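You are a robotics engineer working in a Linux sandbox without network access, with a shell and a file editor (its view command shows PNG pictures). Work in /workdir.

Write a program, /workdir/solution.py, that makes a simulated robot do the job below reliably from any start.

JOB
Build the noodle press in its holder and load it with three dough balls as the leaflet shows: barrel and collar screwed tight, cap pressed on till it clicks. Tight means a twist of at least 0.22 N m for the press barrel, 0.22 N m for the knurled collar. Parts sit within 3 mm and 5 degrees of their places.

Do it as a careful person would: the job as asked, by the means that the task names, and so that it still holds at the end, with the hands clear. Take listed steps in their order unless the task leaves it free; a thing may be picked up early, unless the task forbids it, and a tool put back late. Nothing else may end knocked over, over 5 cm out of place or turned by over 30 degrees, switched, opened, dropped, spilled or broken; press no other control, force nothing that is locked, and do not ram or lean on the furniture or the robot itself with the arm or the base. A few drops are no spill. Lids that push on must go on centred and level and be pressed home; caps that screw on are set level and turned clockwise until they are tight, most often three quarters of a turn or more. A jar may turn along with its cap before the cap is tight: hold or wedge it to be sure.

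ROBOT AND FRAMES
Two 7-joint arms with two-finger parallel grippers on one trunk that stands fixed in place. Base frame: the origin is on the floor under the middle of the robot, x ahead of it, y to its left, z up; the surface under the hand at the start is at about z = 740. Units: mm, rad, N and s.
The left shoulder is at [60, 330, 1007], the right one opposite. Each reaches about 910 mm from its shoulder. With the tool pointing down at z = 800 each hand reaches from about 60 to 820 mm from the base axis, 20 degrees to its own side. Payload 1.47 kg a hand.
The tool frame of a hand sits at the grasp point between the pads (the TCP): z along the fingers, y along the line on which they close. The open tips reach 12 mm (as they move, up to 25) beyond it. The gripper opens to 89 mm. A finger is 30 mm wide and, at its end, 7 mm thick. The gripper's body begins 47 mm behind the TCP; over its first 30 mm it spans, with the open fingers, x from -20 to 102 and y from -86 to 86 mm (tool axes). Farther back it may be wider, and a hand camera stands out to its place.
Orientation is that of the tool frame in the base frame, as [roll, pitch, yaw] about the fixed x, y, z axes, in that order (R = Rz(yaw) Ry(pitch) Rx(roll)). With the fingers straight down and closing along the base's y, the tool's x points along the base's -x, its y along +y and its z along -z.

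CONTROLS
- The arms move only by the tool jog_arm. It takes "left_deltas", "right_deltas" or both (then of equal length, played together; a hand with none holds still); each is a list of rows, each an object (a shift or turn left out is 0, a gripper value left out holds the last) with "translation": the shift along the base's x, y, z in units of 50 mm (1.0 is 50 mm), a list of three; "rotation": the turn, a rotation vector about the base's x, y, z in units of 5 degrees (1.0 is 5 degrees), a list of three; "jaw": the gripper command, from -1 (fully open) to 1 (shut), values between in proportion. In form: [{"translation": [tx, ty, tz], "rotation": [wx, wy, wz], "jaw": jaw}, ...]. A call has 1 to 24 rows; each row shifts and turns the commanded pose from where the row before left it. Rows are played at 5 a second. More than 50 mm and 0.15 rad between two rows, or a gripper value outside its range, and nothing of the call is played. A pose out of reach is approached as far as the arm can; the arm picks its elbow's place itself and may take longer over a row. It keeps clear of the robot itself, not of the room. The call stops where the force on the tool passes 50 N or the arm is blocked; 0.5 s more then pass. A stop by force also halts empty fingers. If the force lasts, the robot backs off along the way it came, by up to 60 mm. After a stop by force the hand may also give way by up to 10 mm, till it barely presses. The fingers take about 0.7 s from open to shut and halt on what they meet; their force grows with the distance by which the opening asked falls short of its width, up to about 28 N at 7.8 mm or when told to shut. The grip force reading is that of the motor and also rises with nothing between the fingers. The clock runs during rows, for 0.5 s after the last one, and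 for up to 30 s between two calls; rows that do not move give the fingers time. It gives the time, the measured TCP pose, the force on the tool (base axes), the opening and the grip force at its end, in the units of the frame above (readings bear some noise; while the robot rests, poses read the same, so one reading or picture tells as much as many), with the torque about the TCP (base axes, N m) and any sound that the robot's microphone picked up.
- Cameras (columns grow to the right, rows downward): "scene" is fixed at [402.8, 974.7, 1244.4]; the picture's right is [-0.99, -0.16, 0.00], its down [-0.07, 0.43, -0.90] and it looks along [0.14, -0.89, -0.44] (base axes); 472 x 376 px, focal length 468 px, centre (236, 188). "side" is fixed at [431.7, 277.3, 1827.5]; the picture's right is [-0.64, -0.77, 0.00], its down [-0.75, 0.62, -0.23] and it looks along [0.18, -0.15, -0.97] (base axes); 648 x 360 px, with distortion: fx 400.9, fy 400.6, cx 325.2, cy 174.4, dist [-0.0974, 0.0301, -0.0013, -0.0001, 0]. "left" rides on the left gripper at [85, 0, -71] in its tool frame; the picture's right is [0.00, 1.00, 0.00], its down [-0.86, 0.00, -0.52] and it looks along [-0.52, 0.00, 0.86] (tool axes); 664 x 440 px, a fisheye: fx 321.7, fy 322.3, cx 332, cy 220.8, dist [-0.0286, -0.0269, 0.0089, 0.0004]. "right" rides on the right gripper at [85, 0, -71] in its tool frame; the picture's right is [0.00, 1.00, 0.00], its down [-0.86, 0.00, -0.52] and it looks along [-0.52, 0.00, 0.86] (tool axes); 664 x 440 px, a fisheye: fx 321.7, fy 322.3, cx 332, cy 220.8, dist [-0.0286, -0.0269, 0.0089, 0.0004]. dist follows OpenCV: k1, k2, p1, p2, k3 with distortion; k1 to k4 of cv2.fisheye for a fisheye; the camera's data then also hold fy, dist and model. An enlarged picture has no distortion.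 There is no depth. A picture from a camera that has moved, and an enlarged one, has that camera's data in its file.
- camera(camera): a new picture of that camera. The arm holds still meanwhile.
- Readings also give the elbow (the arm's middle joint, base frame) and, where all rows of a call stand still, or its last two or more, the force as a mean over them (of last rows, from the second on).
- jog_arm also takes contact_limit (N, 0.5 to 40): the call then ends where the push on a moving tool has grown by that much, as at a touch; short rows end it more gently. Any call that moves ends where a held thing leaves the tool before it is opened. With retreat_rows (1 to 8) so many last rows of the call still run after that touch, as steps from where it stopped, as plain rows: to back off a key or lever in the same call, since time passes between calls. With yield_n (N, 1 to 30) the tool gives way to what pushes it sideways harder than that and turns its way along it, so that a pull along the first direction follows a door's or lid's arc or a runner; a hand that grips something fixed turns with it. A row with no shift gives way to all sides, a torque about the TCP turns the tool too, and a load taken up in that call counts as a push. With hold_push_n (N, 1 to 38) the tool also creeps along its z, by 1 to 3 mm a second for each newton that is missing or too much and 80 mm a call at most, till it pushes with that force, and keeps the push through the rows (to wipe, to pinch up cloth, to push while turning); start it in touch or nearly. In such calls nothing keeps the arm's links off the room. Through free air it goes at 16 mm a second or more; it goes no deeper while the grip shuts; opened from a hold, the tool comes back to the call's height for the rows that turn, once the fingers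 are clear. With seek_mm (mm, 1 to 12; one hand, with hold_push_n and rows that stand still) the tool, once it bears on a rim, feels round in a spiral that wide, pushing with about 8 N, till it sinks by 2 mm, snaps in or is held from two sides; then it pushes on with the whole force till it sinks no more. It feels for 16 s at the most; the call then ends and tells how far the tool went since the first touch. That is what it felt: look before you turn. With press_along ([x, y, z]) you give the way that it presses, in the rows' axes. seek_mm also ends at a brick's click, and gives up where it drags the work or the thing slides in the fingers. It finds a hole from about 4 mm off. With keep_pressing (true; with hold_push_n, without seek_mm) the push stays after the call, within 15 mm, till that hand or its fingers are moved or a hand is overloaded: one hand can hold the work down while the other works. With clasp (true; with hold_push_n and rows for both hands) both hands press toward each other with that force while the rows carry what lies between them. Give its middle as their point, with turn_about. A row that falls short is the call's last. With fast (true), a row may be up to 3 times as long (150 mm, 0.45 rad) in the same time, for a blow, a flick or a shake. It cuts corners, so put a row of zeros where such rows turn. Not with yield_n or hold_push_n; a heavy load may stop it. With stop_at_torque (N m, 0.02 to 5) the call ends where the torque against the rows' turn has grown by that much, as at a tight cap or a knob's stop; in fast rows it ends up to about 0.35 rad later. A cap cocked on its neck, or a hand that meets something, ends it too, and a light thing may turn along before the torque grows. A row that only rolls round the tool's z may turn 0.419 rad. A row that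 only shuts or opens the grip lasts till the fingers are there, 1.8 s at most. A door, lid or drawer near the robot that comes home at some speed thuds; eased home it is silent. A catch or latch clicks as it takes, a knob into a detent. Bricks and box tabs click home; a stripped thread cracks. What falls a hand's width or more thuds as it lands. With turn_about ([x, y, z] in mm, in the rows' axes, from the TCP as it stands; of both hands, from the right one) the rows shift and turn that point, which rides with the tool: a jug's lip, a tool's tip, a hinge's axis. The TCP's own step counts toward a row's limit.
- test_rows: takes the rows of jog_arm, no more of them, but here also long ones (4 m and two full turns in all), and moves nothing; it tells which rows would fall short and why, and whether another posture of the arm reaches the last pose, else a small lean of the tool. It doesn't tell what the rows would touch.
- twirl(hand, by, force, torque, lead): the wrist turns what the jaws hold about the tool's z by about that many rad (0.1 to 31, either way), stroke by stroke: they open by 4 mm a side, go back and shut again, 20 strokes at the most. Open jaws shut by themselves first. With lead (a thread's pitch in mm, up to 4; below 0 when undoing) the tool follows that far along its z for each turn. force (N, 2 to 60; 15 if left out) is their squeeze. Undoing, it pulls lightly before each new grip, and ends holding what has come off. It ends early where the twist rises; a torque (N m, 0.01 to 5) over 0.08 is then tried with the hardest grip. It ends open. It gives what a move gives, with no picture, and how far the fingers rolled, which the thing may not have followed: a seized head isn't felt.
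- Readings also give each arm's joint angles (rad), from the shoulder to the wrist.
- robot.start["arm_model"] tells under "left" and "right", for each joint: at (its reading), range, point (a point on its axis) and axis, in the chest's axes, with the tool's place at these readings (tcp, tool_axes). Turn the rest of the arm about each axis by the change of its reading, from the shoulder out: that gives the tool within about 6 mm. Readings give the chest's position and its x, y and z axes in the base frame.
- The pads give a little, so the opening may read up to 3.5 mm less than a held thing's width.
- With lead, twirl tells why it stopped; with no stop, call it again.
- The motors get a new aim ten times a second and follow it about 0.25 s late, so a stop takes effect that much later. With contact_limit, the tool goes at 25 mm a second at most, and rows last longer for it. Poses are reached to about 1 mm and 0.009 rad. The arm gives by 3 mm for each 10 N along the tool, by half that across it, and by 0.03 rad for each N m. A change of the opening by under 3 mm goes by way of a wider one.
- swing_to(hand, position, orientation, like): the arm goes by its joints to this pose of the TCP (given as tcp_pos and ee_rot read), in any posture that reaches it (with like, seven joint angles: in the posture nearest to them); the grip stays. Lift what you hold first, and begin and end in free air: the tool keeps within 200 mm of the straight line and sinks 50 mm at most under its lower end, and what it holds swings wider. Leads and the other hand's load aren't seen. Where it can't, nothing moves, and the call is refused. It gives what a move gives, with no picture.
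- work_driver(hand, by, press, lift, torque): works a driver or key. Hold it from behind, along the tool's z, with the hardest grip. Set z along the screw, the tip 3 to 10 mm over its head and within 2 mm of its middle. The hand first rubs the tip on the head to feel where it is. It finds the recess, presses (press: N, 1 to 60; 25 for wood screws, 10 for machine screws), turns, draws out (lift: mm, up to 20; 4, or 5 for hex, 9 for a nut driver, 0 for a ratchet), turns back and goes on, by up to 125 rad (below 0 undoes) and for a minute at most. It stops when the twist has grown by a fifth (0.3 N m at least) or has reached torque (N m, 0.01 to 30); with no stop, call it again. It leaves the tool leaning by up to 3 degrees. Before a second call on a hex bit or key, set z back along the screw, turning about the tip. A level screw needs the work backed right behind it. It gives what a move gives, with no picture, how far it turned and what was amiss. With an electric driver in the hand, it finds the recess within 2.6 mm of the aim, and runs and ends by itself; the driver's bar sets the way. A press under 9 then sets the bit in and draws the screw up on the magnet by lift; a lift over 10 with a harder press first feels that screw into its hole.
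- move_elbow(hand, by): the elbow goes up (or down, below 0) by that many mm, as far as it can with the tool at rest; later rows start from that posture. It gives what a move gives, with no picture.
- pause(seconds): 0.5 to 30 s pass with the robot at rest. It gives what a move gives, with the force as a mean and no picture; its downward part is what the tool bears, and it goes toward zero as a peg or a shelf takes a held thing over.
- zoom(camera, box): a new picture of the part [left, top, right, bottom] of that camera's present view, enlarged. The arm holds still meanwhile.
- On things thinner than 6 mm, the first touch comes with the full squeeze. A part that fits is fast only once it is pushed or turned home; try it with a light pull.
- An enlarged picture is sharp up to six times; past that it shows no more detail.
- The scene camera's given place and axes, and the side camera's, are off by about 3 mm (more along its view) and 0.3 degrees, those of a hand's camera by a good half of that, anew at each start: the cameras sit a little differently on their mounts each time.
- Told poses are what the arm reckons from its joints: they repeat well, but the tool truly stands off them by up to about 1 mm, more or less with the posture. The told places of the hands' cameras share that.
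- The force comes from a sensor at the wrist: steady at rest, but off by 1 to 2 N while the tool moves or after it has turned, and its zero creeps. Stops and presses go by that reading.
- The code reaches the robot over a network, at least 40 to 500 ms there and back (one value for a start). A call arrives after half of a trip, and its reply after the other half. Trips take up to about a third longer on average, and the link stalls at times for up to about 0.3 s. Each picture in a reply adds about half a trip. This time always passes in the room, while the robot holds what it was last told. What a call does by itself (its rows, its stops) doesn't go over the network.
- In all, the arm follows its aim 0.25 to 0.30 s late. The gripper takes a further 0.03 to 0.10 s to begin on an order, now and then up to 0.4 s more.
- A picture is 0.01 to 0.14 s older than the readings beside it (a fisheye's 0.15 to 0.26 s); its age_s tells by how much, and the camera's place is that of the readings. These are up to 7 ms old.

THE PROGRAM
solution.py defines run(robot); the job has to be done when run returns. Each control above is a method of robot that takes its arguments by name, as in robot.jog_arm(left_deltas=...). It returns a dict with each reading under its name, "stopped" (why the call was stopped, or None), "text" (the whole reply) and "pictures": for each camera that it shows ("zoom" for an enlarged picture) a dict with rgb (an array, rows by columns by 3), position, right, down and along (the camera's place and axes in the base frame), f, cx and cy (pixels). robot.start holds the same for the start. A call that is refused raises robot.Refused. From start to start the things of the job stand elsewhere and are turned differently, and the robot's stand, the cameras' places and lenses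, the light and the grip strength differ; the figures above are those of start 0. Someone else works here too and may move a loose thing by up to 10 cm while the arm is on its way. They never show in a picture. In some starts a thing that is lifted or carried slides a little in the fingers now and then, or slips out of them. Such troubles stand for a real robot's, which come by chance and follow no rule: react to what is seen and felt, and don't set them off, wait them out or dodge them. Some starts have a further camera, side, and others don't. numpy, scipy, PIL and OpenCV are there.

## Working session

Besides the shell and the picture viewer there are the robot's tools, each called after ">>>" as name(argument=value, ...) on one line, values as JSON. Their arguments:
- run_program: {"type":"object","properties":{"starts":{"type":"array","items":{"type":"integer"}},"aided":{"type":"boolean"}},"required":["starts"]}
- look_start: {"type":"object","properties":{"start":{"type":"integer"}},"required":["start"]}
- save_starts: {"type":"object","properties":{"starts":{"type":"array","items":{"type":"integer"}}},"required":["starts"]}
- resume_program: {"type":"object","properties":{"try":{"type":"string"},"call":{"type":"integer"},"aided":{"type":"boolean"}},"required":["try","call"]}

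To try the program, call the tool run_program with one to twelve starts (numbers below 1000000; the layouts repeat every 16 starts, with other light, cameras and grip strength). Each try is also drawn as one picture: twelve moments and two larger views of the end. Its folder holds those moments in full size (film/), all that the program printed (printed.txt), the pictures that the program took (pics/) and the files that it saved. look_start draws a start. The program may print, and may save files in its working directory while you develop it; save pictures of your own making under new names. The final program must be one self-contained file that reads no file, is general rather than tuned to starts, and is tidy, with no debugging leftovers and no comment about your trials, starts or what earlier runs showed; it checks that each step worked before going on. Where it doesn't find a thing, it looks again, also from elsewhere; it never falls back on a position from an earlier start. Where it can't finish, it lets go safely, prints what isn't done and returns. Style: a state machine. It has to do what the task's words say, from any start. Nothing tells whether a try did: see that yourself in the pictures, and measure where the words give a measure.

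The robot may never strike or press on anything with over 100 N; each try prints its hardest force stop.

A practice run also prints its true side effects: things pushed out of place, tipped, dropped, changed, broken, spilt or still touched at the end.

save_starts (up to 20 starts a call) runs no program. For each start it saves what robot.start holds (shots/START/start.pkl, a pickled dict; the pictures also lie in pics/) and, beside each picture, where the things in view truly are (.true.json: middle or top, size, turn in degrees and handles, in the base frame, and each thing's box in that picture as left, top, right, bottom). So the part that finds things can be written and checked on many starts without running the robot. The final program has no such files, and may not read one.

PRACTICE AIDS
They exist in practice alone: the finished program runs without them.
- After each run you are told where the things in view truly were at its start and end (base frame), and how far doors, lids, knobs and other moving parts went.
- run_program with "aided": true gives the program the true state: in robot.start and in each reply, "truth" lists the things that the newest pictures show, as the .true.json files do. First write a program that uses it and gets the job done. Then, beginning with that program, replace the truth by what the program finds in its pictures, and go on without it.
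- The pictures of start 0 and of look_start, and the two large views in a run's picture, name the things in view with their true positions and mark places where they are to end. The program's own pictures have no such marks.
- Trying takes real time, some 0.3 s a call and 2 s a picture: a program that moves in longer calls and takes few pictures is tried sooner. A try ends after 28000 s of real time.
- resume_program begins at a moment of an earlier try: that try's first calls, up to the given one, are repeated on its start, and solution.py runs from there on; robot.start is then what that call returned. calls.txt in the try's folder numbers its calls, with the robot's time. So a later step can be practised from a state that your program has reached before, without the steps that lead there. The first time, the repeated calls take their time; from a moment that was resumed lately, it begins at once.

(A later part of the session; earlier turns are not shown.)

```bash
cd /workdir/dev && cat p5_plan.py
```

```text
# ------------------------------------------------------------------------------------------- parts

@dataclass(frozen=True)
class Part:
    """A part and its place. Mouth, seat and ledge are heights above the foot of its host."""
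    name: str
    shape: Shape
    width: float                # between the fingers
    tips: float                 # how far above its foot the finger tips end
    steepest: float             # how far the hand may lean while it holds the part
    host: str                   # what it goes in or on
    mouth: float                # where its foot meets the host
    seat: float                 # where its foot ends up
    ledge: float = 0.0          # how far down the fingers can follow it
    drop: float = 0.0           # how far it may fall from the fingers into its seat
    thread: float = 0.0         # how much of the way it is screwed
    clicks: bool = False
    squeeze: float = OPEN       # how much narrower than the part the fingers are told to be


PARTS = [
    Part('die ring', RING, 48, 21.5, 60, 'holder', 26, 14, ledge=25, drop=5),
    Part('die', DIE, 39, 6, 30, 'die ring', 35, 28, ledge=36, drop=5.5),
    Part('seal', SEAL, 57, 0.7, 15, 'die ring', 35, 20, ledge=20, drop=5),
    Part('barrel', BARREL, 56, 68, 60, 'die ring', 35, 25, thread=9),
    Part('yoke', YOKE, 72, 1.5, 30, 'barrel', 127, 92),
    Part('collar', COLLAR, 58, 2, 45, 'barrel', 127, 110, ledge=110.5, thread=9),
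    *(Part(f'dough ball {n + 1}', BALL, 28, 5, 45, 'barrel', 127, 17 + 26 * n, ledge=128, drop=125 - 26 * n, squeeze=6)
      for n in range(3)),
    Part('peg', PEG, 36, 44, 60, 'barrel', 127, 97, ledge=128, drop=8),
    Part('bar', BAR, 52, 1.5, 30, 'peg', 105, 75),
    Part('cap', CAP, 26, 3, 60, 'peg', 105, 91, ledge=92, clicks=True),
]
PART_NAMED = {part.name: part for part in PARTS}
ABOVE_MOUTH = 12.0
LIFT = 30.0
LOW_THINGS = 10.5               # the height of the rails and boards on the table
PITCH = 3.0                     # of both threads
TIGHT = 0.35                    # N m
HEAVIEST = 6.0                  # N; no part weighs as much


@dataclass
class Grasp:
    tool: Pose                  # in the frame of the part
    width: float
    cost: float
    fits_press: bool            # whether the part can go onto the press like this
    period: int                 # the turn about the part's axis after which the grasp is the same; 0 for any turn


def grasp_of(part, pitch=0.0, along=0.0, roll=0.0, beyond=8.0):
    """A grasp leaning by pitch about the closing line, with the middle of the finger tips beyond the part's axis.

    Long parts may be taken along a handle, also leaning sideways by roll.
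    """
    width = 31 if along else part.width
    height = part.tips + np.abs(np.sin(np.radians([pitch, roll]))) @ (15 - beyond, width / 2 + 6)
    orientation = turn(roll * X) @ DOWN @ turn(pitch * Y)
    tips = np.array([beyond * np.sign(-pitch), 0, tip(width)])
    cost = (abs(pitch) / 22) ** 1.5 + abs(roll) / 4 + abs(along) / 60 + (8 - beyond) / 20
    return Grasp(Pose(along * X + height * Z - orientation @ tips, orientation), width, cost,
                 not along and abs(pitch) <= (0 if part.thread else 30), 180 * (part.shape in CROSS_PIECES))


def way_down(load):
    """How a held part is put on the table: on its side if its head slants away from the hand, else on end."""
    hanging = DOWN @ load.R
    axis = hanging[:, 2]
    return turn(swing(axis, axis * (X + Y if -0.93 < axis[2] < 0.1 else Z))) @ hanging


@lru_cache(maxsize=None)
def grasps(part, upside_down):
    """The grasps in which a part can also be put down again, the cheapest first."""
    by_flats = upside_down and part.shape is RING
    end = replace(part, width=56, tips=14) if by_flats else part
    pitches = spread(part.steepest, 15)
    found = [grasp_of(end, pitch) for pitch in pitches]
    if part.shape in CROSS_PIECES:
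        found += [grasp_of(end, *way) for way in itertools.product(pitches, (-92, 92), spread(18, 6))]
    elif part.tips < LOW_THINGS < part.shape.height:
        found.append(replace(grasp_of(replace(end, tips=LOW_THINGS + 0.3)), cost=55 / part.shape.height))
    if part.shape in (PEG, CAP):
        found += [grasp_of(end, pitch, beyond=-2) for pitch in (-30, 30)]
    if upside_down:
        flip = upended(part.shape) * Pose(R=turn(90 * Z))
        found = [replace(grasp, tool=flip * grasp.tool, fits_press=False, period=60 * by_flats)
                 for grasp in found if grasp.tool.tilt < 151]
    elif part.shape in TOPPLING:
        found += [replace(grasp, tool=backed(grasp.tool, -7), fits_press=False)
                  for grasp in (grasp_of(end, -90), grasp_of(end, 90))]
    found = [grasp for grasp in found
             if lowest(resting(part.shape, way_down(grasp.tool.inverse())) * grasp.tool, grasp.width) > TABLE]
    return sorted(found, key=lambda grasp: grasp.cost)


def spins(period):
    return [Pose(R=turn(angle * Z)) for angle in range(0, 360, period or 15)]


def seat_of(part, bodies):
    """Where a part belongs, on its host as that stands now."""
    host = bodies[part.host].pose
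    return Pose(host.outward(part.seat * Z), turn(swing(Z, host.axis)) @ bodies['holder'].pose.R)


def off_axis(point, bodies):
    """How far a point is from the axis of the press."""
    return norm((point - bodies['holder'].pose.p)[:2])


def in_place(part, pose, bodies):
    """Whether a part that is seen in that pose is done with. No camera can tell that of one that must be fastened."""
    aside, tilt = (10, 10) if part.shape in (PEG, BAR, CAP) else (7, 4.5)
    above = pose.p[2] - seat_of(part, bodies).p[2]
    return off_axis(pose.p, bodies) < aside and -5 < above < 6 and pose.tilt < tilt and not (part.thread or part.clicks)


def fall(part, load):
    """How far above its seat a held part is when the fingers come down to the ledge."""
    return part.ledge - part.seat - lowest(load.pose.inverse(), part.width)


def well_held(part, load):
    """Whether a part can go onto the press the way it sits in the fingers."""
    in_line = norm(load.pose.inverse().p[:2]) < 3.5 and load.pose.tilt > 177.5
    return fall(part, load) <= part.drop and (in_line or not part.thread)


# ---------------------------------------------------------------------------------------- planning

def segment_distance(points, a, b):
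    share = np.clip((points - a) @ (b - a) / norm(b - a) ** 2, 0, 1)
    return norm(points - a - share[:, None] * (b - a))


def lowest(tool, opening, load=None):
    """The height of the lowest point of a hand and of the load that it holds."""
    corners = hand_corners(round(opening)).reshape(-1, 3)
    return tool.outward(np.concatenate([corners, load.hull]) if load else corners)[:, 2].min()


def backed(tool, by):
    return tool.shifted(-by * tool.axis)


def standoff(tool, opening, body):
    """The tool drawn back from a grasp till its camera sees all of the body."""
    return backed(tool, tip(opening) + 45 - tool.inward(body.hull)[:, 2].min())


class Space:
    """The room in which one arm may move while the tool of the other is at the pose `idle`."""

    def __init__(self, arm, bodies, idle):
        self.arm, self.cloud = arm, np.concatenate([idle.outward(HAND_ROOM), *(body.hull for body in bodies)])

    def clearance(self, tool, opening, load=None, fingers=True):
        """The gap between the arm with its load and the nearest thing; gaps over 30 count as 30."""
        local = tool.inward(self.cloud)
        boxes = hand_boxes(round(opening))[0 if fingers else 4:, :, None]
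        near = local[(np.abs(local - (25, 0, -60)) < 120).all(1)]
        gaps = [norm(np.maximum(0, np.maximum(boxes[:, 0] - near, near - boxes[:, 1])))]
        joints = self.arm.bones(tool)
        high = self.cloud[self.cloud[:, 2] > min(joint[2] for joint in joints) - 80]
        gaps += [segment_distance(high, a, b) - 50 for a, b in itertools.pairwise(joints)]
        if load:
            gaps.append(load.distance(local, 30))
        return min(gap.min(initial=30) for gap in gaps)

    def strain(self, *tools):
        """What it costs the arm to take these poses; infinite if it can't."""
        twist = self.arm.twist(self.arm.stance_of(tools[0]))
        steep = max(0, 150 - tools[0].tilt)
        if steep > 36 or not 20 + steep <= twist <= 315 - steep or not all(map(self.arm.reaches, tools)):
            return math.inf
        stretch = max(norm(self.arm.wrist(tool) - self.arm.shoulder) for tool in tools)
        outward = max(0, tools[0].axis[:2] @ unit((tools[0].p - self.arm.shoulder)[:2]) - 0.5)
        return max(0, stretch - ARM_LONGEST + 25) / 40 + abs(twist - 150) / 600 + 5 * outward

    def path_cost(self, stances, opening, load):
        cost = sum(norm(b[:3] - a[:3]) for a, b in itertools.pairwise(stances))
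        for tool in map(pose_at, steps_along(stances, 15, 8)):
            gap = self.clearance(tool, opening, load) if self.arm.reaches(tool) else 0
            if gap < 2:
                return math.inf
            cost += 0.3 * (30 - gap) ** 2
        return cost

    def cheapest(self, paths, opening, load):
        return min(((self.path_cost(path, opening, load), path) for path in paths), key=lambda way: way[0])

    def drawn_in(self, stance, by):
        return stance + np.pad(by * unit((self.arm.shoulder - stance[:3])[:2]), (0, 4))

    def ways_up(self, stance, height):
        """Paths that rise from a stance, perhaps first backing out and perhaps drawing the arm in."""
        out = stance - np.pad(70 * unit(pose_at(stance).axis[:2].round(1)), (0, 4))
        for first, pull in itertools.product((stance, out, self.drawn_in(stance, 70)), (0, 50, 130)):
            top = self.drawn_in(first, pull)
            top[2] = max(top[2], height)
            yield [stance, first, top]

    def route(self, start, goal, floor, opening, load=None):
        """Stances from start to goal: up till the hand and its load are above the floor, across, and down."""
        if norm(goal - start) < 70 and self.path_cost([start, goal], opening, load) < 1000:
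            return [goal]
        hang = max(stance[2] - lowest(pose_at(stance), opening, load) for stance in (start, goal))
        best_cost, best = math.inf, None
        for height in floor + hang + np.arange(0, 300, 45):
            if 2 * height - start[2] - goal[2] + norm((goal - start)[:2]) > best_cost:
                break
            up_cost, up = self.cheapest(self.ways_up(start, height), opening, load)
            down_cost, down = self.cheapest(self.ways_up(goal, height), opening, load)
            ways = ([up[-1], self.drawn_in((up[-1] + down[-1]) / 2, by), down[-1]] for by in (0, 120, 240, -120))
            cost, across = self.cheapest(ways, opening, load)
            if up_cost + cost + down_cost < best_cost:
                best_cost, best = up_cost + cost + down_cost, up + across + down[::-1]
        if best is None:
            raise Trouble(f'the {self.arm.name} arm has no free way')
        return [b for a, b in itertools.pairwise(best) if norm(b - a) > 0.01]


def closeness(gap):
    return math.inf if gap < 3 else max(0, 20 - gap) ** 2 / 80


@dataclass
class Pick:
    cost: float
    tool: Pose = None
    opening: float = OPEN


@dataclass
class Place:
    cost: float
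    tool: Pose = None
    hover: Pose = None          # where the hand waits before it goes there


@dataclass
class Plan:
    cost: float
    arm: Arm = None
    grasp: Grasp = None
    pick: Pick = None
    aside: bool = False         # whether the part goes to a free spot on the table, not onto the press


def least(options, default):
    return min(options, key=lambda option: option.cost, default=default)


@dataclass
class Planner:
    """Chooses hands, grasps and free spots among the bodies, given by name."""
    arms: list
    bodies: dict
    bare: np.ndarray            # a map over GROUND of where the table is known to be bare
    built: int
    misses: list                # tool poses at which a pick has failed

    def space(self, arm, without=None):
        idle = self.arms[arm is self.arms[0]]
        return Space(arm, [body for name, body in self.bodies.items() if name != without], pose_at(idle.parking))

    def clutter(self, points):
        """For each point, from 0 to 1, whether something other than bare table is under it."""
        return 1 - sample(self.bare, (points - GROUND[0, 0])[:, 1::-1] / CELL, cv2.BORDER_CONSTANT)

    def risk(self, tool, width, opening):
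        """What it costs that a hand going in for a grasp may meet things whose shapes aren't known."""
        corners = hand_corners(round(opening))[6:].reshape(-1, 3)
        body = np.concatenate([backed(tool, by).outward(corners) for by in (0, 40, 80)])
        clutter = self.clutter(body)
        cost = clutter.mean() + 12 * (clutter * (body[:, 2] < TABLE + 55)).mean() ** 0.5
        if lowest(tool, width) < TABLE + LOW_THINGS:
            across = np.linspace(width / 2 + 3, opening / 2 + 10, 6)
            cost += 8 * self.clutter(tool.outward(lattice(spread(18, 3), [*across, *-across], [tip(opening)]))).mean() ** 0.5
        for miss in self.misses:
            if norm(miss.p - tool.p) < 25:
                cost += (miss.R[:, 1] @ tool.R[:, 1]) ** 4 * (1.5 + 3 * (angle_between(miss.axis, tool.axis) < 10))
        return cost

    def picks(self, space, part, pose, grasp):
        body = Body(part.shape, pose)
        on_press = off_axis(body.middle, self.bodies) < 12
        for spin in spins(grasp.period):
            tool = pose * spin * grasp.tool
            above = standoff(tool, grasp.width, body)
            strain = space.strain(tool, above, tool.shifted(LIFT * Z))
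            if strain == math.inf or lowest(tool, grasp.width) < TABLE:
                continue
            for slack, cost in ((16, 0), (8, 1)):
                opening = grasp.width + slack
                cost += closeness(min(space.clearance(tool, opening, fingers=not on_press),
                                      space.clearance(backed(tool, 30), opening), space.clearance(above, opening)))
                yield Pick(strain + cost + self.risk(tool, grasp.width, opening), tool, opening)

    def places_on_press(self, space, part, load, width):
        """Ways to bring a load, given in the tool frame, to its seat."""
        seat = seat_of(part, self.bodies)
        for spin in spins(part.shape.period):
            tool = seat * spin * load.pose.inverse()
            entry = tool.shifted((part.mouth - part.seat + ABOVE_MOUTH) * seat.axis)
            if space.strain(entry) == math.inf:
                continue
            deepest = tool.shifted(max(0, fall(part, load)) * Z)
            gap = min(space.clearance(entry, width, fingers=False), space.clearance(deepest, width + 14, fingers=False))
            for aside in lattice([-45], [width / 2 + 35, -width / 2 - 35]) if part.shape in CROSS_PIECES else [-55 * X]:
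                hover = entry.shifted(tool.R @ aside * (1, 1, 0) + 8 * Z)
                yield Place(space.strain(entry, hover) + closeness(min(gap, space.clearance(hover, width, load))),
                            tool, hover)

    def places_on_table(self, space, load, width, pose):
        for yaw in range(0, 360, 180 if load.shape in CROSS_PIECES else 15):
            tool = pose.turned(yaw * Z, pose.outward(load.shape.middle)) * load.pose.inverse()
            tool = tool.shifted(max(0, TABLE - lowest(tool, width)) * Z)
            hover = tool.shifted(LIFT * Z)
            strain = space.strain(tool, hover, standoff(tool, width, Body(load.shape, tool * load.pose)))
            if strain < math.inf:
                gap = min(space.clearance(tool, width + 14, load), space.clearance(hover, width, load))
                yield Place(strain + closeness(gap) + self.risk(tool, width, width + 14), tool, hover)

    def ways_to_take(self, part, pose, onto_press):
        """For each arm, its best way to pick a part up, counting the way onto the press if so asked."""
        for arm in self.arms:
            space, best = self.space(arm, part.name), Plan(math.inf)
            for grasp in grasps(part, pose.tilt > 135):
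                if grasp.cost >= best.cost or onto_press and not grasp.fits_press:
                    continue
                pick = least(self.picks(space, part, pose, grasp), Pick(math.inf))
                cost = grasp.cost + pick.cost
                if onto_press and cost < best.cost:
                    load = Body(part.shape, pick.tool.inverse() * pose)
                    cost += least(self.places_on_press(space, part, load, grasp.width), Place(math.inf)).cost
                best = least([best, Plan(cost, arm, grasp, pick, not onto_press)], best)
            yield best

    def delivery(self, part, pose):
        return least(self.ways_to_take(part, pose, True), None)

    def free_spots(self, part, orientation, here):
        """Poses on bare table, the nearest first, well away from everything and from the hand that goes for the due part."""
        cloud = [body.hull for name, body in self.bodies.items() if name != part.name]
        if part is not PARTS[self.built] and (pick := self.unhindered().pick):
            cloud.append(pick.tool.outward(HAND_ROOM))
        cloud = np.concatenate(cloud) * (1, 1, 0)
        outline = resting(part.shape, orientation).outward(part.shape.hull) * (1, 1, 0)
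        outline = np.concatenate([outline / 2, outline, outline + 18 * np.sign(outline)])
        for spot in sorted(lattice(np.arange(330, 660, 40), spread(480, 40)), key=lambda spot: norm(spot - here)):
            pose = resting(part.shape, orientation, spot)
            gap = Body(part.shape, pose).distance(cloud + (TABLE + 5) * Z, 60).min()
            if gap > 50 and self.clutter(spot + outline).mean() < 0.01:
                yield pose

    def spot_aside(self, arm, part, load, width, here):
        """Where an arm can put a part down so that it is easy to take onto the press from there."""
        space, options = self.space(arm, part.name), []
        orientation = self.bodies['holder'].pose.R if part.shape in CROSS_PIECES else way_down(load.pose)
        for pose in self.free_spots(part, orientation, here):
            places = [place for place in self.places_on_table(space, load, width, pose) if place.cost < 3]
            for place in places[::3] if pose.tilt > 45 else sorted(places, key=lambda place: place.cost)[:1]:
                onward = self.at_turn_of(part).ways_to_take(part, place.tool * load.pose, pose.tilt < 45)
                place.cost = place.cost / 2 + least(onward, None).cost
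                options.append(place)
            if least(options, Place(math.inf)).cost < 0.5 + 0.1 * len(options):
                break
        return least(options, Place(math.inf))

    def relay(self, part):
        """A plan to move a part to a better spot."""
        pose = self.bodies[part.name].pose
        for plan in sorted(self.ways_to_take(part, pose, False), key=lambda plan: plan.cost):
            if plan.cost < math.inf:
                load = Body(part.shape, plan.pick.tool.inverse() * pose)
                plan.cost += 2.5 + self.spot_aside(plan.arm, part, load, plan.grasp.width, pose.p).cost
                if plan.cost < math.inf:
                    return plan
        return Plan(math.inf)

    def at_turn_of(self, part):
        """The planner for the time when all earlier parts are on the press."""
        bodies = dict(self.bodies)
        for earlier in PARTS[self.built:PARTS.index(part)]:
            bodies[earlier.name] = Body(earlier.shape, seat_of(earlier, bodies))
        return replace(self, bodies=bodies, built=PARTS.index(part))

    def plan(self, part):
        """Straight onto the press if it is the part's turn and that is easy; else by way of a free spot."""
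        direct = self.delivery(part, self.bodies[part.name].pose) if part is PARTS[self.built] else Plan(math.inf)
        return direct if direct.cost < 3 else least([direct, self.relay(part)], None)

    def easiest(self, part):
        return least(self.ways_to_take(part, self.bodies[part.name].pose, False), None)

    def among(self, names):
        return replace(self, bodies={name: self.bodies[name] for name in names})

    def unhindered(self):
        """How the due part would be picked up if no later part lay near it."""
        due, *later = PARTS[self.built:]
        if due.name not in self.bodies:
            return Plan(math.inf)
        return self.among(self.bodies.keys() - {other.name for other in later}).easiest(due)

    def next_part(self):
        """The due part, unless a later one is in its way or would be shut in by it."""
        due, *later = PARTS[self.built:]
        later = [other for other in later if other.name in self.bodies]
        wish = self.unhindered()
        if wish.pick and self.easiest(due).cost > max(6, wish.cost + 2):
            tools = [backed(wish.pick.tool, by) for by in (0, 40, 80)]
            gaps = {other: min(self.among([other.name]).space(wish.arm).clearance(tool, wish.pick.opening) for tool in tools)
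                    for other in later}
            for other in sorted(later, key=gaps.get):
                if gaps[other] < 15 and self.easiest(other).cost < 6:
                    return other
        if due.shape is YOKE:
            for other in later:
                if self.at_turn_of(other).easiest(other).cost > self.easiest(other).cost + 2:
                    return other
        return due
```

```bash
cd /workdir/dev && sed -n 1,300p p6_job.py
```

```text
# ----------------------------------------------------------------------------------- state machine

# Places of the left hand to look from, as x, y, z and the twist of its wrist. The right hand has them mirrored.
LOOKOUTS = [(560, 180, 1040, 20), (420, 270, 1060, 20), (480, 0, 1060, 20), (650, 370, 1020, 20), (330, 100, 1040, 20),
            (300, 400, 1040, 170)]
TROUBLES_PER_PART, STEPS_PER_PART = 9, 90


class Job:
    """Each state is a method that does one step, checks it, and returns the next state."""

    def __init__(self, robot):
        self.robot = robot
        self.arms = [Arm(robot, 'left'), Arm(robot, 'right')]
        self.arm = self.arms[0]             # the arm at work; the other one is parked
        self.bodies = {}                    # all that has been found, by name
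        self.ground = np.zeros((2, *GROUND.shape[:2]), np.float32)      # how often it was seen bare, and seen at all
        self.built = 0                      # how many of PARTS are in their places
        self.part, self.plan, self.place = PARTS[0], None, None
        self.load = None                    # the part in the fingers, in the tool frame
        self.snags = 0                      # how often the present step had to be done again
        self.misses = []
        self.doubted = []                   # loose parts that may have been pushed since they were seen
        self.surveyed = False
        self.jolted = False                 # whether a cross piece on the press may have been turned

    def run(self):
        state, steps, troubles = self.start, Counter(), Counter()
        while state:
            steps[self.part] += 1
            if steps[self.part] > STEPS_PER_PART or troubles[self.part] > TROUBLES_PER_PART:
                state = self.give_up
            try:
                state = state()
            except (Trouble, self.robot.Refused) as trouble:
                print(f'{self.part.name}: {trouble}')
                troubles[self.part] += 1
                state = self.recover

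    # ------------------------------------------------------------------------------------ moving

    @property
    def planner(self):
        bare = cv2.medianBlur(np.float32(self.ground[0] > 0.65 * self.ground[1]), 3)
        return Planner(self.arms, self.bodies, bare, self.built, self.misses)

    @property
    def idle_arm(self):
        return self.arms[self.arm is self.arms[0]]

    def go(self, stance):
        """Takes the working arm to a stance. A load is kept low, but above any part that hasn't been found."""
        space = Space(self.arm, self.bodies.values(), self.idle_arm.pose)
        tops = [part.shape.height for part in PARTS[self.built:]
                if not self.load or part.name not in (*self.bodies, self.part.name)]
        floor = TABLE + 25 + max(10 if self.load and self.load.shape.radius < 99 else 50, *tops, 0)
        self.arm.travel(space.route(self.arm.stance, stance, floor, self.arm.opening, self.load))

    def park(self):
        self.go(self.arm.parking)

    def go_to_lookout(self, x, y, z, twist):
        self.go(self.arm.upright(np.array([x, y * self.arm.side, z]), twist))

    @contextmanager
    def attempt(self, tool):
        """Notes a tool pose as one to avoid if what is tried with it fails."""
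        self.misses.append(tool)
        yield
        self.misses.pop()

    def use(self, arm):
        if arm is not self.arm:
            self.park()
            self.arm = arm

    @property
    def held(self):
        return Body(self.load.shape, self.arm.pose * self.load.pose)

    @property
    def placed(self):
        return PARTS[:self.built]

    @property
    def cross_pieces(self):
        return [part for part in self.placed if part.shape in CROSS_PIECES]

    @property
    def over_press(self):
        return off_axis(self.arm.pose.p, self.bodies) < 45

    def check_grip(self):
        if not -6 < self.arm.opening - self.plan.grasp.width < 6:
            raise Trouble(f'it is not properly between the fingers, which are {self.arm.opening:.0f} mm apart')

    def lift(self, height):
        """Raises the load. If more than one part comes up with it, all is set back and let go."""
        arm, low = self.arm, self.arm.pose
        arm.withdraw(low.shifted(height * Z))
        if arm.read('contact_force')[2] < -HEAVIEST:
            arm.creep(low, 12, 2)
            self.let_go()
            raise Trouble('something else came up with it')

    def hover_over(self, plan, body):
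        """Brings a hand to where it sees the body that it is to take."""
        if plan.cost == math.inf:
            raise Trouble('no hand can get at it')
        self.plan = plan
        self.use(plan.arm)
        self.arm.open_to(plan.pick.opening)
        with self.attempt(plan.pick.tool):
            self.go(self.arm.stance_of(standoff(plan.pick.tool, plan.grasp.width, body)))

    def face_seat(self):
        """Brings the hand to where it sees the part's seat."""
        arm, seated = self.arm, Body(self.part.shape, seat_of(self.part, self.bodies))
        top = max([seated] + [self.bodies[part.name] for part in self.placed], key=lambda body: body.hull[:, 2].max())
        arm.open_to(OPEN)
        self.go(arm.stance_of(arm.eased(standoff(pose_at(arm.upright(seated.middle, 130)), OPEN, top))))

    def take_hold(self):
        arm, part, tool = self.arm, self.part, self.plan.pick.tool
        with self.attempt(tool):
            if not (arm.creep(backed(tool, 6), 4) and arm.creep(tool, 4, 2) and arm.settle(tool)):
                raise Trouble('the fingers met something on the way down')
            arm.open_to(max(0, self.plan.grasp.width - part.squeeze))
            self.check_grip()
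        self.vacate(self.bodies[part.name])
        self.load, self.snags = Body(part.shape, tool.inverse() * self.bodies.pop(part.name).pose), 0

    def let_go(self):
        """Opens the fingers and draws the hand back till it sees the part."""
        arm, width = self.arm, self.plan.grasp.width
        body = self.bodies.setdefault(self.part.name, self.held)
        self.load = None
        arm.open_to(width + 14 if body.pose.tilt < 45 else OPEN)
        arm.withdraw(backed(standoff(arm.pose, width, body), -40))
        self.go(arm.stance_near(arm.eased(standoff(arm.pose, width, body))))

    def lay_down(self):
        """Lowers the load onto whatever is under it."""
        self.arm.creep(self.arm.pose.shifted((TABLE - lowest(self.arm.pose, self.arm.opening, self.load)) * Z), 3, 2)
        self.let_go()

    # ----------------------------------------------------------------------------------- looking

    def others(self, name):
        """What may hide the thing of that name."""
        held = [self.held] if self.load else []
        return held + [body for other, body in self.bodies.items() if other not in (name, 'leaflet')]

    def look(self):
        view = self.arm.look()
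        if 'leaflet' in self.bodies:
            front = self.bodies['leaflet'].hull
            view.cover(front[view.pose.inward(front)[:, 2] > 0])
        return view

    def map_table(self, view):
        """Notes where a view shows bare table and where not, leaving out what known things hide. Near counts most."""
        for body in self.others(None):
            view.cover(body.hull[view.pose.inward(body.hull)[:, 2] > 0])
        seen = view.shows(GROUND)
        self.ground *= np.where(seen, 0.8, 1)
        self.ground += [seen & (view.from_above('table', TABLE) > 0.3), seen] / norm(GROUND - view.pose.p) ** 2

    def vacate(self, body):
        """Notes that the table is bare where a body lay flat on it."""
        foot = body.hull[body.hull[:, 2] < TABLE + 8]
        if len(foot) and min(body.pose.tilt % 90, -body.pose.tilt % 90) < 1:
            cells = cv2.convexHull(((foot - GROUND[0, 0])[:, 1::-1] / CELL).round().astype(np.int32))
            for layer in self.ground:
                cv2.fillConvexPoly(layer, cells, 300 ** -2)

    def lookouts(self, last=None):
        """Wide views: from where the hand is, from above where a body was last, then from one lookout after another."""
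        yield self.look()
        if last:
            out = (last.middle - self.arm.shoulder) * (1, 1, 0)
            self.go(self.arm.upright(self.arm.shoulder + np.clip(norm(out) - 75, 240, 590) * unit(out) + 35 * Z, 20))
            yield self.look()
        for lookouts in (LOOKOUTS[:2], LOOKOUTS[2:]):
            for arm in (self.arm, self.idle_arm):
                self.use(arm)
                for lookout in lookouts:
                    self.go_to_lookout(*lookout)
                    yield self.look()

    def examine(self, name, shape, guess):
        """Looks closely at a thing that should lie near a guess; notes where it is, or forgets it."""
        view = self.arm.zoom(guess.outward(shape.hull), 20)
        sighting = fit_loose(view, shape, guess, 8, self.others(name))
        self.bodies.pop(name, None)
        if convincing(view, shape, sighting):
            self.bodies[name] = Body(shape, sighting.pose)
            self.map_table(view)
        return name in self.bodies

    def find(self, view, name, shape):
        """Looks for a thing in a wide view; tells whether it was found."""
        others = self.others(name)
        ways = [upright_ways(shape)] + fallen_ways(shape) * self.surveyed
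        perches = [self.bodies[part.name] for part in self.cross_pieces if shape.radius < 45]
        found = [candidate for way, perch in itertools.product(ways, [None, *perches])
                 for candidate in candidates(view, shape, way, others, perch)]
        for score, pose in sorted(found, key=lambda candidate: -candidate[0])[:5]:
            body, loose = Body(shape, pose), [other for other in others if other.shape is not HOLDER]
            taken = clashes(shape, pose, loose) or any(norm(other.middle - body.middle) < 16 for other in others)
            near = any(norm(body.middle - arm.shoulder) < 880 for arm in self.arms)
            if score > 0.6 and near and not taken and self.examine(name, shape, pose):
                return True
        return False

    def find_parts(self, view):
        """Checks the doubted parts and looks for the unknown ones, the big ones first; tells whether all are known."""
        for part in list(self.doubted):
            body = self.bodies[part.name]
            if norm(body.middle - view.pose.p) < 450 and view.unhidden(body.hull, self.others(part.name)).mean() > 0.8:
                self.doubted.remove(part)
                self.examine(part.name, part.shape, body.pose)
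        missing = [part for part in PARTS[self.built:] if part.name not in self.bodies]
        for part in sorted(missing, key=lambda part: -part.shape.radius):
            self.find(view, part.name, part.shape)
        return not self.doubted and all(part.name in self.bodies for part in missing)

    def sight_host(self):
        """Measures, with the camera of the working hand, where the host of the part stands."""
        name = self.part.host
        host = self.bodies[name]
        top = host.hull[host.shape.hull[:, 2] > host.shape.height - 36]
        view = self.arm.zoom(top[norm((top - host.middle)[:, :2]) < 45], 10)
        if host.shape is PEG:
            sighting = fit_peg(view, seat_of(PART_NAMED[name], self.bodies), self.others(name))
        else:
            sighting = fit_level(view, host.shape, host.pose, 5, self.others(name))
        if sighting.edges < 0.45:
            raise Trouble(f'the {name} is not seen where it should be')
        self.bodies[name] = Body(host.shape, sighting.pose)

    def sight_load(self):
        """Measures how the part sits in the fingers; tells whether it still sits much as it did."""
        tool, shape, others = self.arm.pose, self.load.shape, list(self.bodies.values())
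        pose = tool * self.load.pose
        near = self.load.hull[norm(self.load.hull[:, :2]) < 90]
        view = self.arm.zoom(tool.outward(near[near[:, 2] > -10]), 12)
        firm = refine(view, shape, pose, (3, 3, 2, 1, 1, 3 if shape.period else 0.01), others, pose.R)
        poses = [pose.turned(pitch * tool.R[:, 1], tool.outward(15 * Z)) for pitch in sorted(spread(24, 3), key=abs)]
        poses += yawed(shape, pose, 8)[1::2]
        slid = fit_freely(view, shape, poses, lattice(spread(10, 1), [0], spread(14, 2)) @ tool.R.T, others)
        sighting = slid if slid.edges > firm.edges + 0.05 else firm
        sunk = (pose.p - sighting.pose.p) @ pose.axis
        before = self.load.hull
        if sighting.edges > 0.5:
            self.load = Body(shape, tool.inverse() * sighting.pose.shifted(sunk * pose.axis * (abs(sunk) < 3)))
        return norm(self.load.hull - before).max() < 7

    def sight_seated(self, skew=12):
        """Measures where the part sits on the press, turned by up to that angle; None if it isn't seen there."""
        part, seat = self.part, seat_of(self.part, self.bodies)
        poses = leanings(seat) if part.shape is PEG else yawed(part.shape, seat, 30 if part.shape is DIE else skew)
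        view = self.arm.zoom(seat.outward(part.shape.hull), 12)
        sighting = fit_freely(view, part.shape, poses, lattice(spread(5, 1), spread(5, 1)), self.others(part.name))
        return sighting.pose if sighting.edges > 0.55 else None

    def sight_ball(self):
        """The same for a ball, by looking straight down into the barrel."""
        arm, barrel = self.arm, self.bodies['barrel']
        stance = arm.upright(barrel.pose.outward((BARREL.height + 135) * Z), 170)
        stance[:3] -= pose_at(stance).R @ arm.lens.pose.p
        self.go(stance)
        view = arm.zoom(barrel.pose.outward([BARREL.height * Z]), 30)
        barrel = Body(BARREL, fit_level(view, BARREL, barrel.pose, 4, []).pose)
        heights = [part.seat for part in PARTS[:self.built + 1] if part.shape is BALL]
        below, this = [0.7, *(ball_outline(view, barrel, height) for height in heights)][-2:]
        return seat_of(self.part, self.bodies) if this > max(0.4, below - 0.15) else None

    # ------------------------------------------------------------------------------------ states

    def start(self):
        for self.arm in sorted(self.arms, key=lambda arm: -arm.side * arm.pose.p[1]):
            self.go_to_lookout(*LOOKOUTS[1])
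            self.arm.wood = self.arm.look().table_colour()
        views = [arm.look() for arm in self.arms]
        self.use(self.idle_arm)
        if not any(self.find(view, 'holder', HOLDER) for view in self.lookouts()):
            raise Trouble('the holder is not to be seen')
        holder = self.bodies['holder']
        holder.pose = Pose((*holder.pose.p[:2], TABLE), levelled(holder.pose.R))
        leaflet = fit_leaflet(views, holder.pose)
        if leaflet:
            self.bodies['leaflet'] = Body(LEAFLET, leaflet.shifted(-6 * X))
        return self.calibrate

    def calibrate(self):
        """Finds out how each camera sits on its mount, by looking at the holder with the wrist turned four ways."""
        for arm in (self.arm, self.idle_arm):
            self.use(arm)
            holder = self.bodies['holder']
```

```bash
cd /workdir/dev && sed -n 301,600p p6_job.py; cat dbg.py; cat x2.py; cat show.sh resume.sh
```

```text
            outward = unit(np.cross(holder.middle - arm.shoulder, Z))
            for lean in range(0, 50, 5):
                tools = [pose_at(arm.upright(holder.middle + 175 * Z, twist)).turned(lean * outward, holder.middle)
                         for twist in (295, 205, 115, 25)]
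                if all(map(arm.reaches, tools)):
                    break
            equations, seen = [], []
            for tool in tools:
                self.go(arm.stance_of(tool))
                sighting = fit_level(arm.zoom(holder.hull, 8), HOLDER, holder.pose, 9, self.others('holder'), rise=9)
                if sighting.edges > 0.4:
                    equations.append(np.hstack([-tool.R, np.eye(3, 2)]))
                    seen.append(sighting.pose.p - TABLE * Z)
            if len(seen) < 3:
                raise Trouble('the holder is not seen well enough')
            solution = np.linalg.lstsq(np.vstack(equations), np.concatenate(seen), rcond=None)[0]
            arm.lens_error += solution[:3]
            holder.pose.p[:2] = solution[3:]
        return self.survey

    def survey(self):
        """Finds the parts, and where the table is bare."""
        views = []
        for view in self.lookouts():
            views.append(view)
            if self.find_parts(view) and len(views) > 4:
                break
        for view in views:
            self.map_table(view)
        self.surveyed = True
        return self.choose

    def choose(self):
        if self.jolted and self.cross_pieces:
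            return self.square
        if self.built == len(PARTS):
            return self.finish
        self.part, self.snags = self.planner.next_part(), 0
        return self.approach if self.part.name in self.bodies else self.search

    def search(self):
        """Looks for the part where it was last, then all over the table, and then in its place on the press.

        A part that has no last place has fallen, and may have pushed others.
        """
        part, last = self.part, self.bodies.pop(self.part.name, None)
        due = part is PARTS[self.built]
        if last and self.examine(part.name, part.shape, last.pose):
            return self.accept if due and in_place(part, self.bodies[part.name].pose, self.bodies) else self.choose
        self.doubted = [other for other in PARTS[self.built:] if other.name in self.bodies and not last]
        for view in self.lookouts(last):
            if self.find_parts(view):
                break
        return self.inspect if due and part.name not in self.bodies else self.choose

    def approach(self):
        """Goes to just above the part and makes sure that it still lies there."""
        part, body = self.part, self.bodies[self.part.name]
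        self.hover_over(self.planner.plan(part), body)
        if not self.examine(part.name, part.shape, body.pose):
            return self.search
        pick = self.plan.pick
        planned, pick.tool = pick.tool, self.bodies[part.name].pose * body.pose.inverse() * pick.tool
        change = planned.inverse() * pick.tool
        self.snags += 1
        return self.pick if max(norm(change.p), norm(turn_of(change.R))) < 4 + 2 * self.snags else self.approach

    def pick(self):
        """Takes the part up, unless it already sits on its thread."""
        self.take_hold()
        if self.part.thread and off_axis(self.held.middle, self.bodies) < 4 and well_held(self.part, self.load):
            return self.engage
        self.lift(LIFT)
        self.check_grip()
        return self.set_aside if self.plan.aside else self.carry

    def set_aside(self):
        """Stands the part on a free spot of the table."""
        arm, self.plan.aside = self.arm, True
        place = self.planner.spot_aside(arm, self.part, self.load, self.plan.grasp.width, self.held.middle)
        if place.cost == math.inf:
            raise Trouble('there is no free spot for it')
        with self.attempt(place.tool):
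            self.go(arm.stance_of(place.hover))
        self.check_grip()
        if self.part.shape in TOPPLING and not self.sight_load():
            return self.set_aside
        if arm.creep(place.tool.shifted(10 * Z), 4):
            arm.creep(place.tool.shifted(-10 * Z), 3, 1.5)
        self.let_go()
        if not self.examine(self.part.name, self.part.shape, self.bodies[self.part.name].pose):
            raise Trouble('it is not where it was put down')
        return self.choose

    def carry(self):
        """Brings the part next to the press, and measures both from there."""
        planner, load = self.planner, self.load
        places = planner.places_on_press(planner.space(self.arm), self.part, load, self.plan.grasp.width)
        self.place = least(places, Place(math.inf))
        if self.place.cost == math.inf or not well_held(self.part, load):
            return self.set_aside
        self.go(self.arm.stance_of(self.place.hover))
        self.check_grip()
        if not self.sight_load() or not well_held(self.part, self.load):
            return self.carry
        self.sight_host()
        return self.insert

    def insert(self):
        """Lowers the part along its host's axis till it bears, feeling for the opening if it catches."""
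        arm, part = self.arm, self.part
        seat = seat_of(part, self.bodies)
        spin = (seat.inverse() * self.held.pose).yaw
        spin -= wrap(spin, part.shape.period) if part.shape.period else 0
        seated = seat * Pose(R=turn(spin * Z)) * self.load.pose.inverse()
        end = max(fall(part, self.load), part.thread)

        def at(height):
            return seated.shifted(height * seat.axis)

        def short():
            return (arm.pose.p - seated.p) @ seat.axis - end

        mouth, falls = max(part.mouth - part.seat, end), end > part.thread + 1
        if not (arm.creep(at(mouth + ABOVE_MOUTH)) and arm.settle(at(mouth + 4))):
            raise Trouble('it touched something above the press')
        arm.heard = ''
        for _ in range(3):
            arm.creep(at(end if falls else end - 4), 4, 1.5)
            self.check_grip()
            if short() < (1.5 if falls else np.clip((mouth - end) / 2, 3, 6)):
                return self.engage if part.thread else self.press if part.clicks else self.release
            if not self.sight_load():
                raise Trouble('it has slid in the fingers')
            arm.jog([{}] * 3, hold_push_n=6, seek_mm=3, press_along=list(-seat.axis))
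            offset = arm.pose.p - seated.p
            seated = seated.shifted(offset - offset @ seat.axis * seat.axis)
        raise Trouble(f'it stuck {short():.0f} mm above its place')

    def engage(self):
        """Presses the part onto its thread. The collar looks alike both ways up, but only one way does it bear there."""
        self.arm.jog([{}] * 4, hold_push_n=8)
        above = self.held.pose.p[2] - seat_of(self.part, self.bodies).p[2]
        if self.part.shape is COLLAR and above < self.part.thread / 2:
            self.load = Body(COLLAR, self.load.pose * upended(COLLAR))
            raise Trouble('it slides over its thread and has to be turned over')
        return self.screw

    def screw(self):
        """Turns the part down its whole thread till it is tight. Failing that, it is turned off again."""
        arm, whole = self.arm, self.part.thread / PITCH
        turns = arm.twirl(whole + 2, force=25, torque=TIGHT, lead=PITCH)
        if 'torque asked for' in arm.hindrance and turns > whole - 0.5:
            return self.accept
        arm.twirl(-turns - 1, force=40, lead=-PITCH)
        arm.open_to(0)
        raise Trouble('it did not get tight at the end of its thread')

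    def press(self):
        along = list(-seat_of(self.part, self.bodies).axis)
        for force in (12, 15, 20):
            self.arm.jog([{}] * 8, hold_push_n=force, press_along=along)
            if 'snap' in self.arm.heard or 'click' in self.arm.heard:
                return self.accept
        raise Trouble('it did not click')

    def release(self):
        self.let_go()
        return self.choose if self.part in self.placed else self.check

    def inspect(self):
        self.face_seat()
        return self.check

    def check(self):
        """Makes sure by eye that the part sits in its place."""
        pose = self.sight_ball() if self.part.shape is BALL else self.sight_seated()
        if not pose:
            raise Trouble('it is not seen in its place')
        self.bodies[self.part.name] = Body(self.part.shape, pose)
        if not in_place(self.part, pose, self.bodies):
            raise Trouble('it does not sit on the press as it should')
        return self.accept

    def accept(self):
        """Counts the part as done: it was seen in its place, felt to get tight or heard to click."""
        part = self.part
        self.bodies[part.name] = Body(part.shape, seat_of(part, self.bodies))
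        self.built += 1
        self.arm.wary, self.jolted = False, part.shape in (COLLAR, CAP)
        return self.release if self.load else self.choose

    def square(self):
        """Turns the topmost cross piece back if it has been dragged or knocked askew."""
        part = self.part = self.cross_pieces[-1]
        seat, self.jolted = seat_of(part, self.bodies), False
        for _ in range(3):
            if not self.over_press:
                self.face_seat()
            pose = self.sight_seated() or self.sight_seated(90) or seat
            skew = wrap(pose.yaw - seat.yaw, 180)
            body = self.bodies[part.name] = Body(part.shape, seat * Pose(R=turn(skew * Z)))
            if abs(skew) < 2.5:
                break
            self.hover_over(least(self.planner.ways_to_take(part, body.pose, False), None), body)
            arm, above = self.arm, self.arm.pose
            if arm.creep(self.plan.pick.tool, 3, 2):
                arm.open_to(self.plan.grasp.width - 4)
                arm.jog([{'rotation': list(-skew * seat.axis / 5 / 12)}] * 12, turn_about=list(seat.p - arm.pose.p),
                        stop_at_torque=0.3 if skew > 0 else 0.18)
                arm.open_to(self.plan.pick.opening)
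                body.pose = seat
            arm.withdraw(backed(arm.pose, norm(above.p - self.plan.pick.tool.p)))
        return self.choose

    def recover(self):
        """Gets the hand free, so that the step can be tried anew."""
        arm, part = self.arm, self.part
        if not self.surveyed:
            return self.start
        over_press = self.over_press
        if self.load and arm.opening > self.plan.grasp.width - 5:
            self.snags += 1
            clear = self.bodies[part.host].pose.p[2] + part.mouth if over_press else TABLE
            if self.snags > 3 and not over_press:
                self.lay_down()
                return self.search
            self.lift(max(15 * arm.wary, clear + 20 - self.held.hull[:, 2].min()))
            return self.set_aside if self.plan.aside or self.snags > 1 else self.carry
        if self.load and arm.opening > max(9, self.plan.grasp.width - part.squeeze + 4):
            self.lay_down()
            return self.search
        lost, self.load = self.load, None
        self.jolted |= lost is not None
        if self.plan and lowest(arm.pose, arm.opening) < TABLE + (260 if over_press else 110):
            arm.open_to(max(arm.opening + 4, self.plan.pick.opening))
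            arm.withdraw(backed(arm.pose, 60))
        if lost and over_press and part.drop and not self.plan.aside:
            return self.inspect
        return self.choose if part in self.placed else self.search

    def finish(self):
        self.park()
        print('The press is built and loaded.')

    def give_up(self):
        """Puts down what the hand holds, gets it clear and tells what is left."""
        for step in (self.recover, self.set_aside, self.lay_down, self.park):
            with suppress(Trouble, self.robot.Refused):
                if self.load or step in (self.recover, self.park):
                    step()
        print('Not done:', ', '.join(part.name for part in PARTS[self.built:]) or 'getting the hands clear')


def run(robot):
    Job(robot).run()


# ---- dev only
import pickle, time, traceback, os
np.set_printoptions(precision=1,suppress=True,linewidth=200,floatmode='fixed')
_out=open('out.txt','w'); _ims=[]; _J=[None]; _depth=[0]; _calls=[0]
def P(*a): print(*a,file=_out,flush=True)
_NAME={id(v):k for k,v in list(globals().items()) if isinstance(v,Shape)}
_TN={'RING':'six-sided die ring','DIE':'seven-hole die','SEAL':'rubber seal','YOKE':'dark handle yoke','BALL':'stiff dough ball','PEG':'plunger peg','BAR':'pale plunger bar','BARREL':'press barrel','COLLAR':'knurled collar','CAP':'plunger cap'}
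_truth=[[]]
def _overlay(view,body,others,text,size=300):
    uv=view.project(body.pose.outward(visible_edges(view,body,others)[0])); im=np.ascontiguousarray(view.rgb)
    if len(uv)>3: c=(uv.min(0)+uv.max(0))/2; h=(uv.max(0)-uv.min(0)).max()/2*1.3+4
    else: c=view.size/2; h=view.size[0]/2
    k=size/(2*h); o=c-h
    im=cv2.warpAffine(im,np.array([[k,0,-k*o[0]],[0,k,-k*o[1]]]),(size,size))
    for u in uv[::2]: cv2.circle(im,tuple(np.round((u-o)*k*16).astype(int).tolist()),10,(0,255,255),-1,cv2.LINE_AA,4)
    cv2.putText(im,text,(3,13),0,0.42,(0,0,0),3); cv2.putText(im,text,(3,13),0,0.42,(255,255,0),1)
    return im
def _flat(x):
    if isinstance(x,Pose): return ('Pose',x.p,x.R)
    if isinstance(x,Body): return ('Body',_NAME[id(x.shape)],x.pose.p,x.pose.R)
    return [_flat(y) for y in x] if isinstance(x,(list,tuple)) else x
def _wrap(name):
    f=globals()[name]
    def g(view,shape,*a,**k):
        _depth[0]+=1
        try: s=f(view,shape,*a,**k)
        finally: _depth[0]-=1
        if not _depth[0]:
            b=Body(shape,s.pose); n=_NAME[id(shape)]
            ts=[t for t in _truth[0] if t['name']==_TN.get(n)]; tt=''
            if ts:
                t=min(ts,key=lambda t:norm(t['centre']-b.middle)); tt=f"err {b.middle-t['centre']} true tilt {t['tilt']} yaw {t['yaw']}"
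            P(f'     #{len(_ims)} {name} {n} {b.middle} tilt {s.pose.tilt:.1f} yaw {s.pose.yaw:.1f} e {s.edges:.2f} c {s.colour:.2f}',tt)
            pickle.dump((name,n,cv2.imencode('.jpg',view.rgb,[1,97,cv2.IMWRITE_JPEG_SAMPLING_FACTOR,cv2.IMWRITE_JPEG_SAMPLING_FACTOR_444])[1],cv2.imencode('.png',view.uncovered)[1],_flat([view.pose,view.focal,view.centre,view.fisheye,view.wood]),_flat(a),k,_flat(s.pose),ts),open('f%03d.pkl'%len(_ims),'wb'))
            _ims.append(1); cv2.imwrite('f%03d.jpg'%(len(_ims)-1),_overlay(view,b,a[2] if len(a)>2 else (),f'{len(_ims)-1} {name} {n} {s.edges:.2f}')[...,::-1])
        return s
    globals()[name]=g
_fp=fit_peg
def fit_peg_(view,shape,seat,_,others): return _fp(view,seat,others)
for _n in ('fit_loose','fit_level','fit_freely','refine','fit_peg_'): _wrap(_n)
def fit_peg(view,seat,others): return fit_peg_(view,PEG,seat,0,others)
class _Robot:
    def __init__(s,r): s.r=r; s.start=r.start; s.Refused=r.Refused; s.t=0
    def __getattr__(s,n):
        def f(**k):
            _calls[0]+=1; r=getattr(s.r,n)(**k)
            if n in('camera','zoom'): _truth[0]=r.get('truth') or []
            if 't' in r and n not in('camera','zoom','test_rows'):
                s.t=r['t']; h=k.get('hand') or ('left' if 'left_deltas' in k else 'right')
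                o={a:b for a,b in k.items() if 'deltas' not in a and a not in('hand','press_along')}
                ex=[l[:170] for l in r['text'].split('\n') if not l.startswith(('left_','right_','chest','t:')) and 'allow a turn' not in l and 'stops so far' not in l]
                ex=['touch' if 'changed by as much' in l else l for l in ex]
                if ex or set(o)-{'contact_limit'}: P('    ',_calls[0],n,o,r[h+'_tcp_pos'],'F',r[h+'_contact_force'],'w',r[h+'_opening'],*ex)
            return r
        return f
def _state(name):
    f=getattr(Job,name)
    def g(self):
        P(f'[{_calls[0]} t={self.robot.t:.0f} cpu={time.process_time():.0f}] {name} {self.part.name}')
        if name=='choose' or name=='recover':
            pickle.dump(dict(bodies={k:(_NAME[id(b.shape)],b.pose.p,b.pose.R) for k,b in self.bodies.items()},bare=np.packbits(self.planner.bare>.5),built=self.built,part=PARTS.index(self.part),arm=self.arm.name,arms=[(a.wood,a.lens_error) for a in self.arms],state=name),open(f's{_calls[0]}.pkl','wb'))
        try: return f(self)
        except Trouble as e: P('  TROUBLE',e); raise
        finally:
            p=self.plan
            if name=='approach' and p and p.arm: P(f'     plan {p.arm.name} cost {p.cost:.1f} grasp {p.grasp.cost:.1f} lean {180-p.grasp.tool.tilt:.0f} twist {p.arm.twist(p.arm.stance_of(p.pick.tool)):.0f} open {p.pick.opening}','aside' if p.aside else '')
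            if name=='pick': P('     weight',self.arm.read('contact_force'))
            if name=='calibrate': P('     lens',[a.lens_error for a in self.arms])
            if name=='carry' and self.load: P('     load',self.load.pose.p,'w',self.arm.opening,'twist %.0f'%self.arm.twist(self.arm.stance))
    setattr(Job,name,g)
_states=list(Job.__dict__); _states=[n for n in _states[_states.index('start'):] if not n.startswith('_')]
for _n in _states: _state(_n)
def run(robot):
    r=_Robot(robot)
    if robot.start.get('t',1)>0: r.start=robot.pause(seconds=0.5)
    j=Job(r)
    if robot.start.get('t',1)>0:
        s=pickle.loads(_RESUME)
        j.bodies={k:Body(globals()[n],Pose(p,R)) for k,(n,p,R) in s['bodies'].items()}; j.ground[1]=2e-5; _b=np.unpackbits(s['bare']); _w=GROUND.shape[1]; _n=len(_b)//_w; j.ground[0][-_n:]=2e-5*_b[:_n*_w].reshape(_n,_w)
        j.built=s['built']; j.surveyed=True; j.part=PARTS[s['part']]; j.arm=j.arms[s['arm']=='right']
        for a,(w,e) in zip(j.arms,s['arms']): a.wood,a.lens_error=w,e
        j.start=getattr(j,s['state'])
    try: j.run()
    except Exception: P(traceback.format_exc()); print(traceback.format_exc()[-600:])

# ---- stress: drop parts once on the way
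_rng=np.random.default_rng(int(time.time()))
_dropped=set(); _DROP=None
_carry=Job.carry
def _carry2(self):
    n=self.part.name
    if n in _dropped or (_DROP and n not in _DROP): return _carry(self)
    arm=self.arm
    def travel(stances):
        del arm.travel
        _dropped.add(n)
        rows=arm.rows(stances,30,8); k=int(_rng.integers(2,len(rows)+1)); rows=rows[:k]
        rows[-2]['jaw']=1-2*min(OPEN,arm.opening+10)/OPEN
        arm.jog(rows); arm.open_to(max(0,self.plan.grasp.width-self.part.squeeze))
        P('  DROPPED',n,'row',k,arm.pose.p)
        raise Trouble('D')
    arm.travel=travel
    try: return _carry(self)
    finally: arm.__dict__.pop('travel',None)
Job.carry=_carry2
#!/bin/sh
sed -n "/${2:-choose}/,\$p" /workdir/runs/$1/out.txt | grep -v '\] \(choose\|release\|check\|pick\|carry\)\| refine \| weight \| load \[' | sed 's/^ *//;s/jog_arm //;s/contact_limit/cl/;s/true tilt/tt/;s/fit_//;s/ cpu=[0-9]*//;s/  */ /g' | sed "s/'by': -*6.283185307179586, //;s/'force': 25, 'torque': 0.35, 'lead': 3.0//" | sed 's/; the commanded pose.*//;s/ tool went since the first touch//;s/it sank and bears again.*/sank/' | cut -c1-${3:-170}
#!/bin/sh
# resume.sh RUN CALL
cd /workdir/dev; ./build.sh dbg.py $3; python3 -c "print('_RESUME=',repr(open('/workdir/runs/$1/s$2.pkl','rb').read()))" >> ../solution.py
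```

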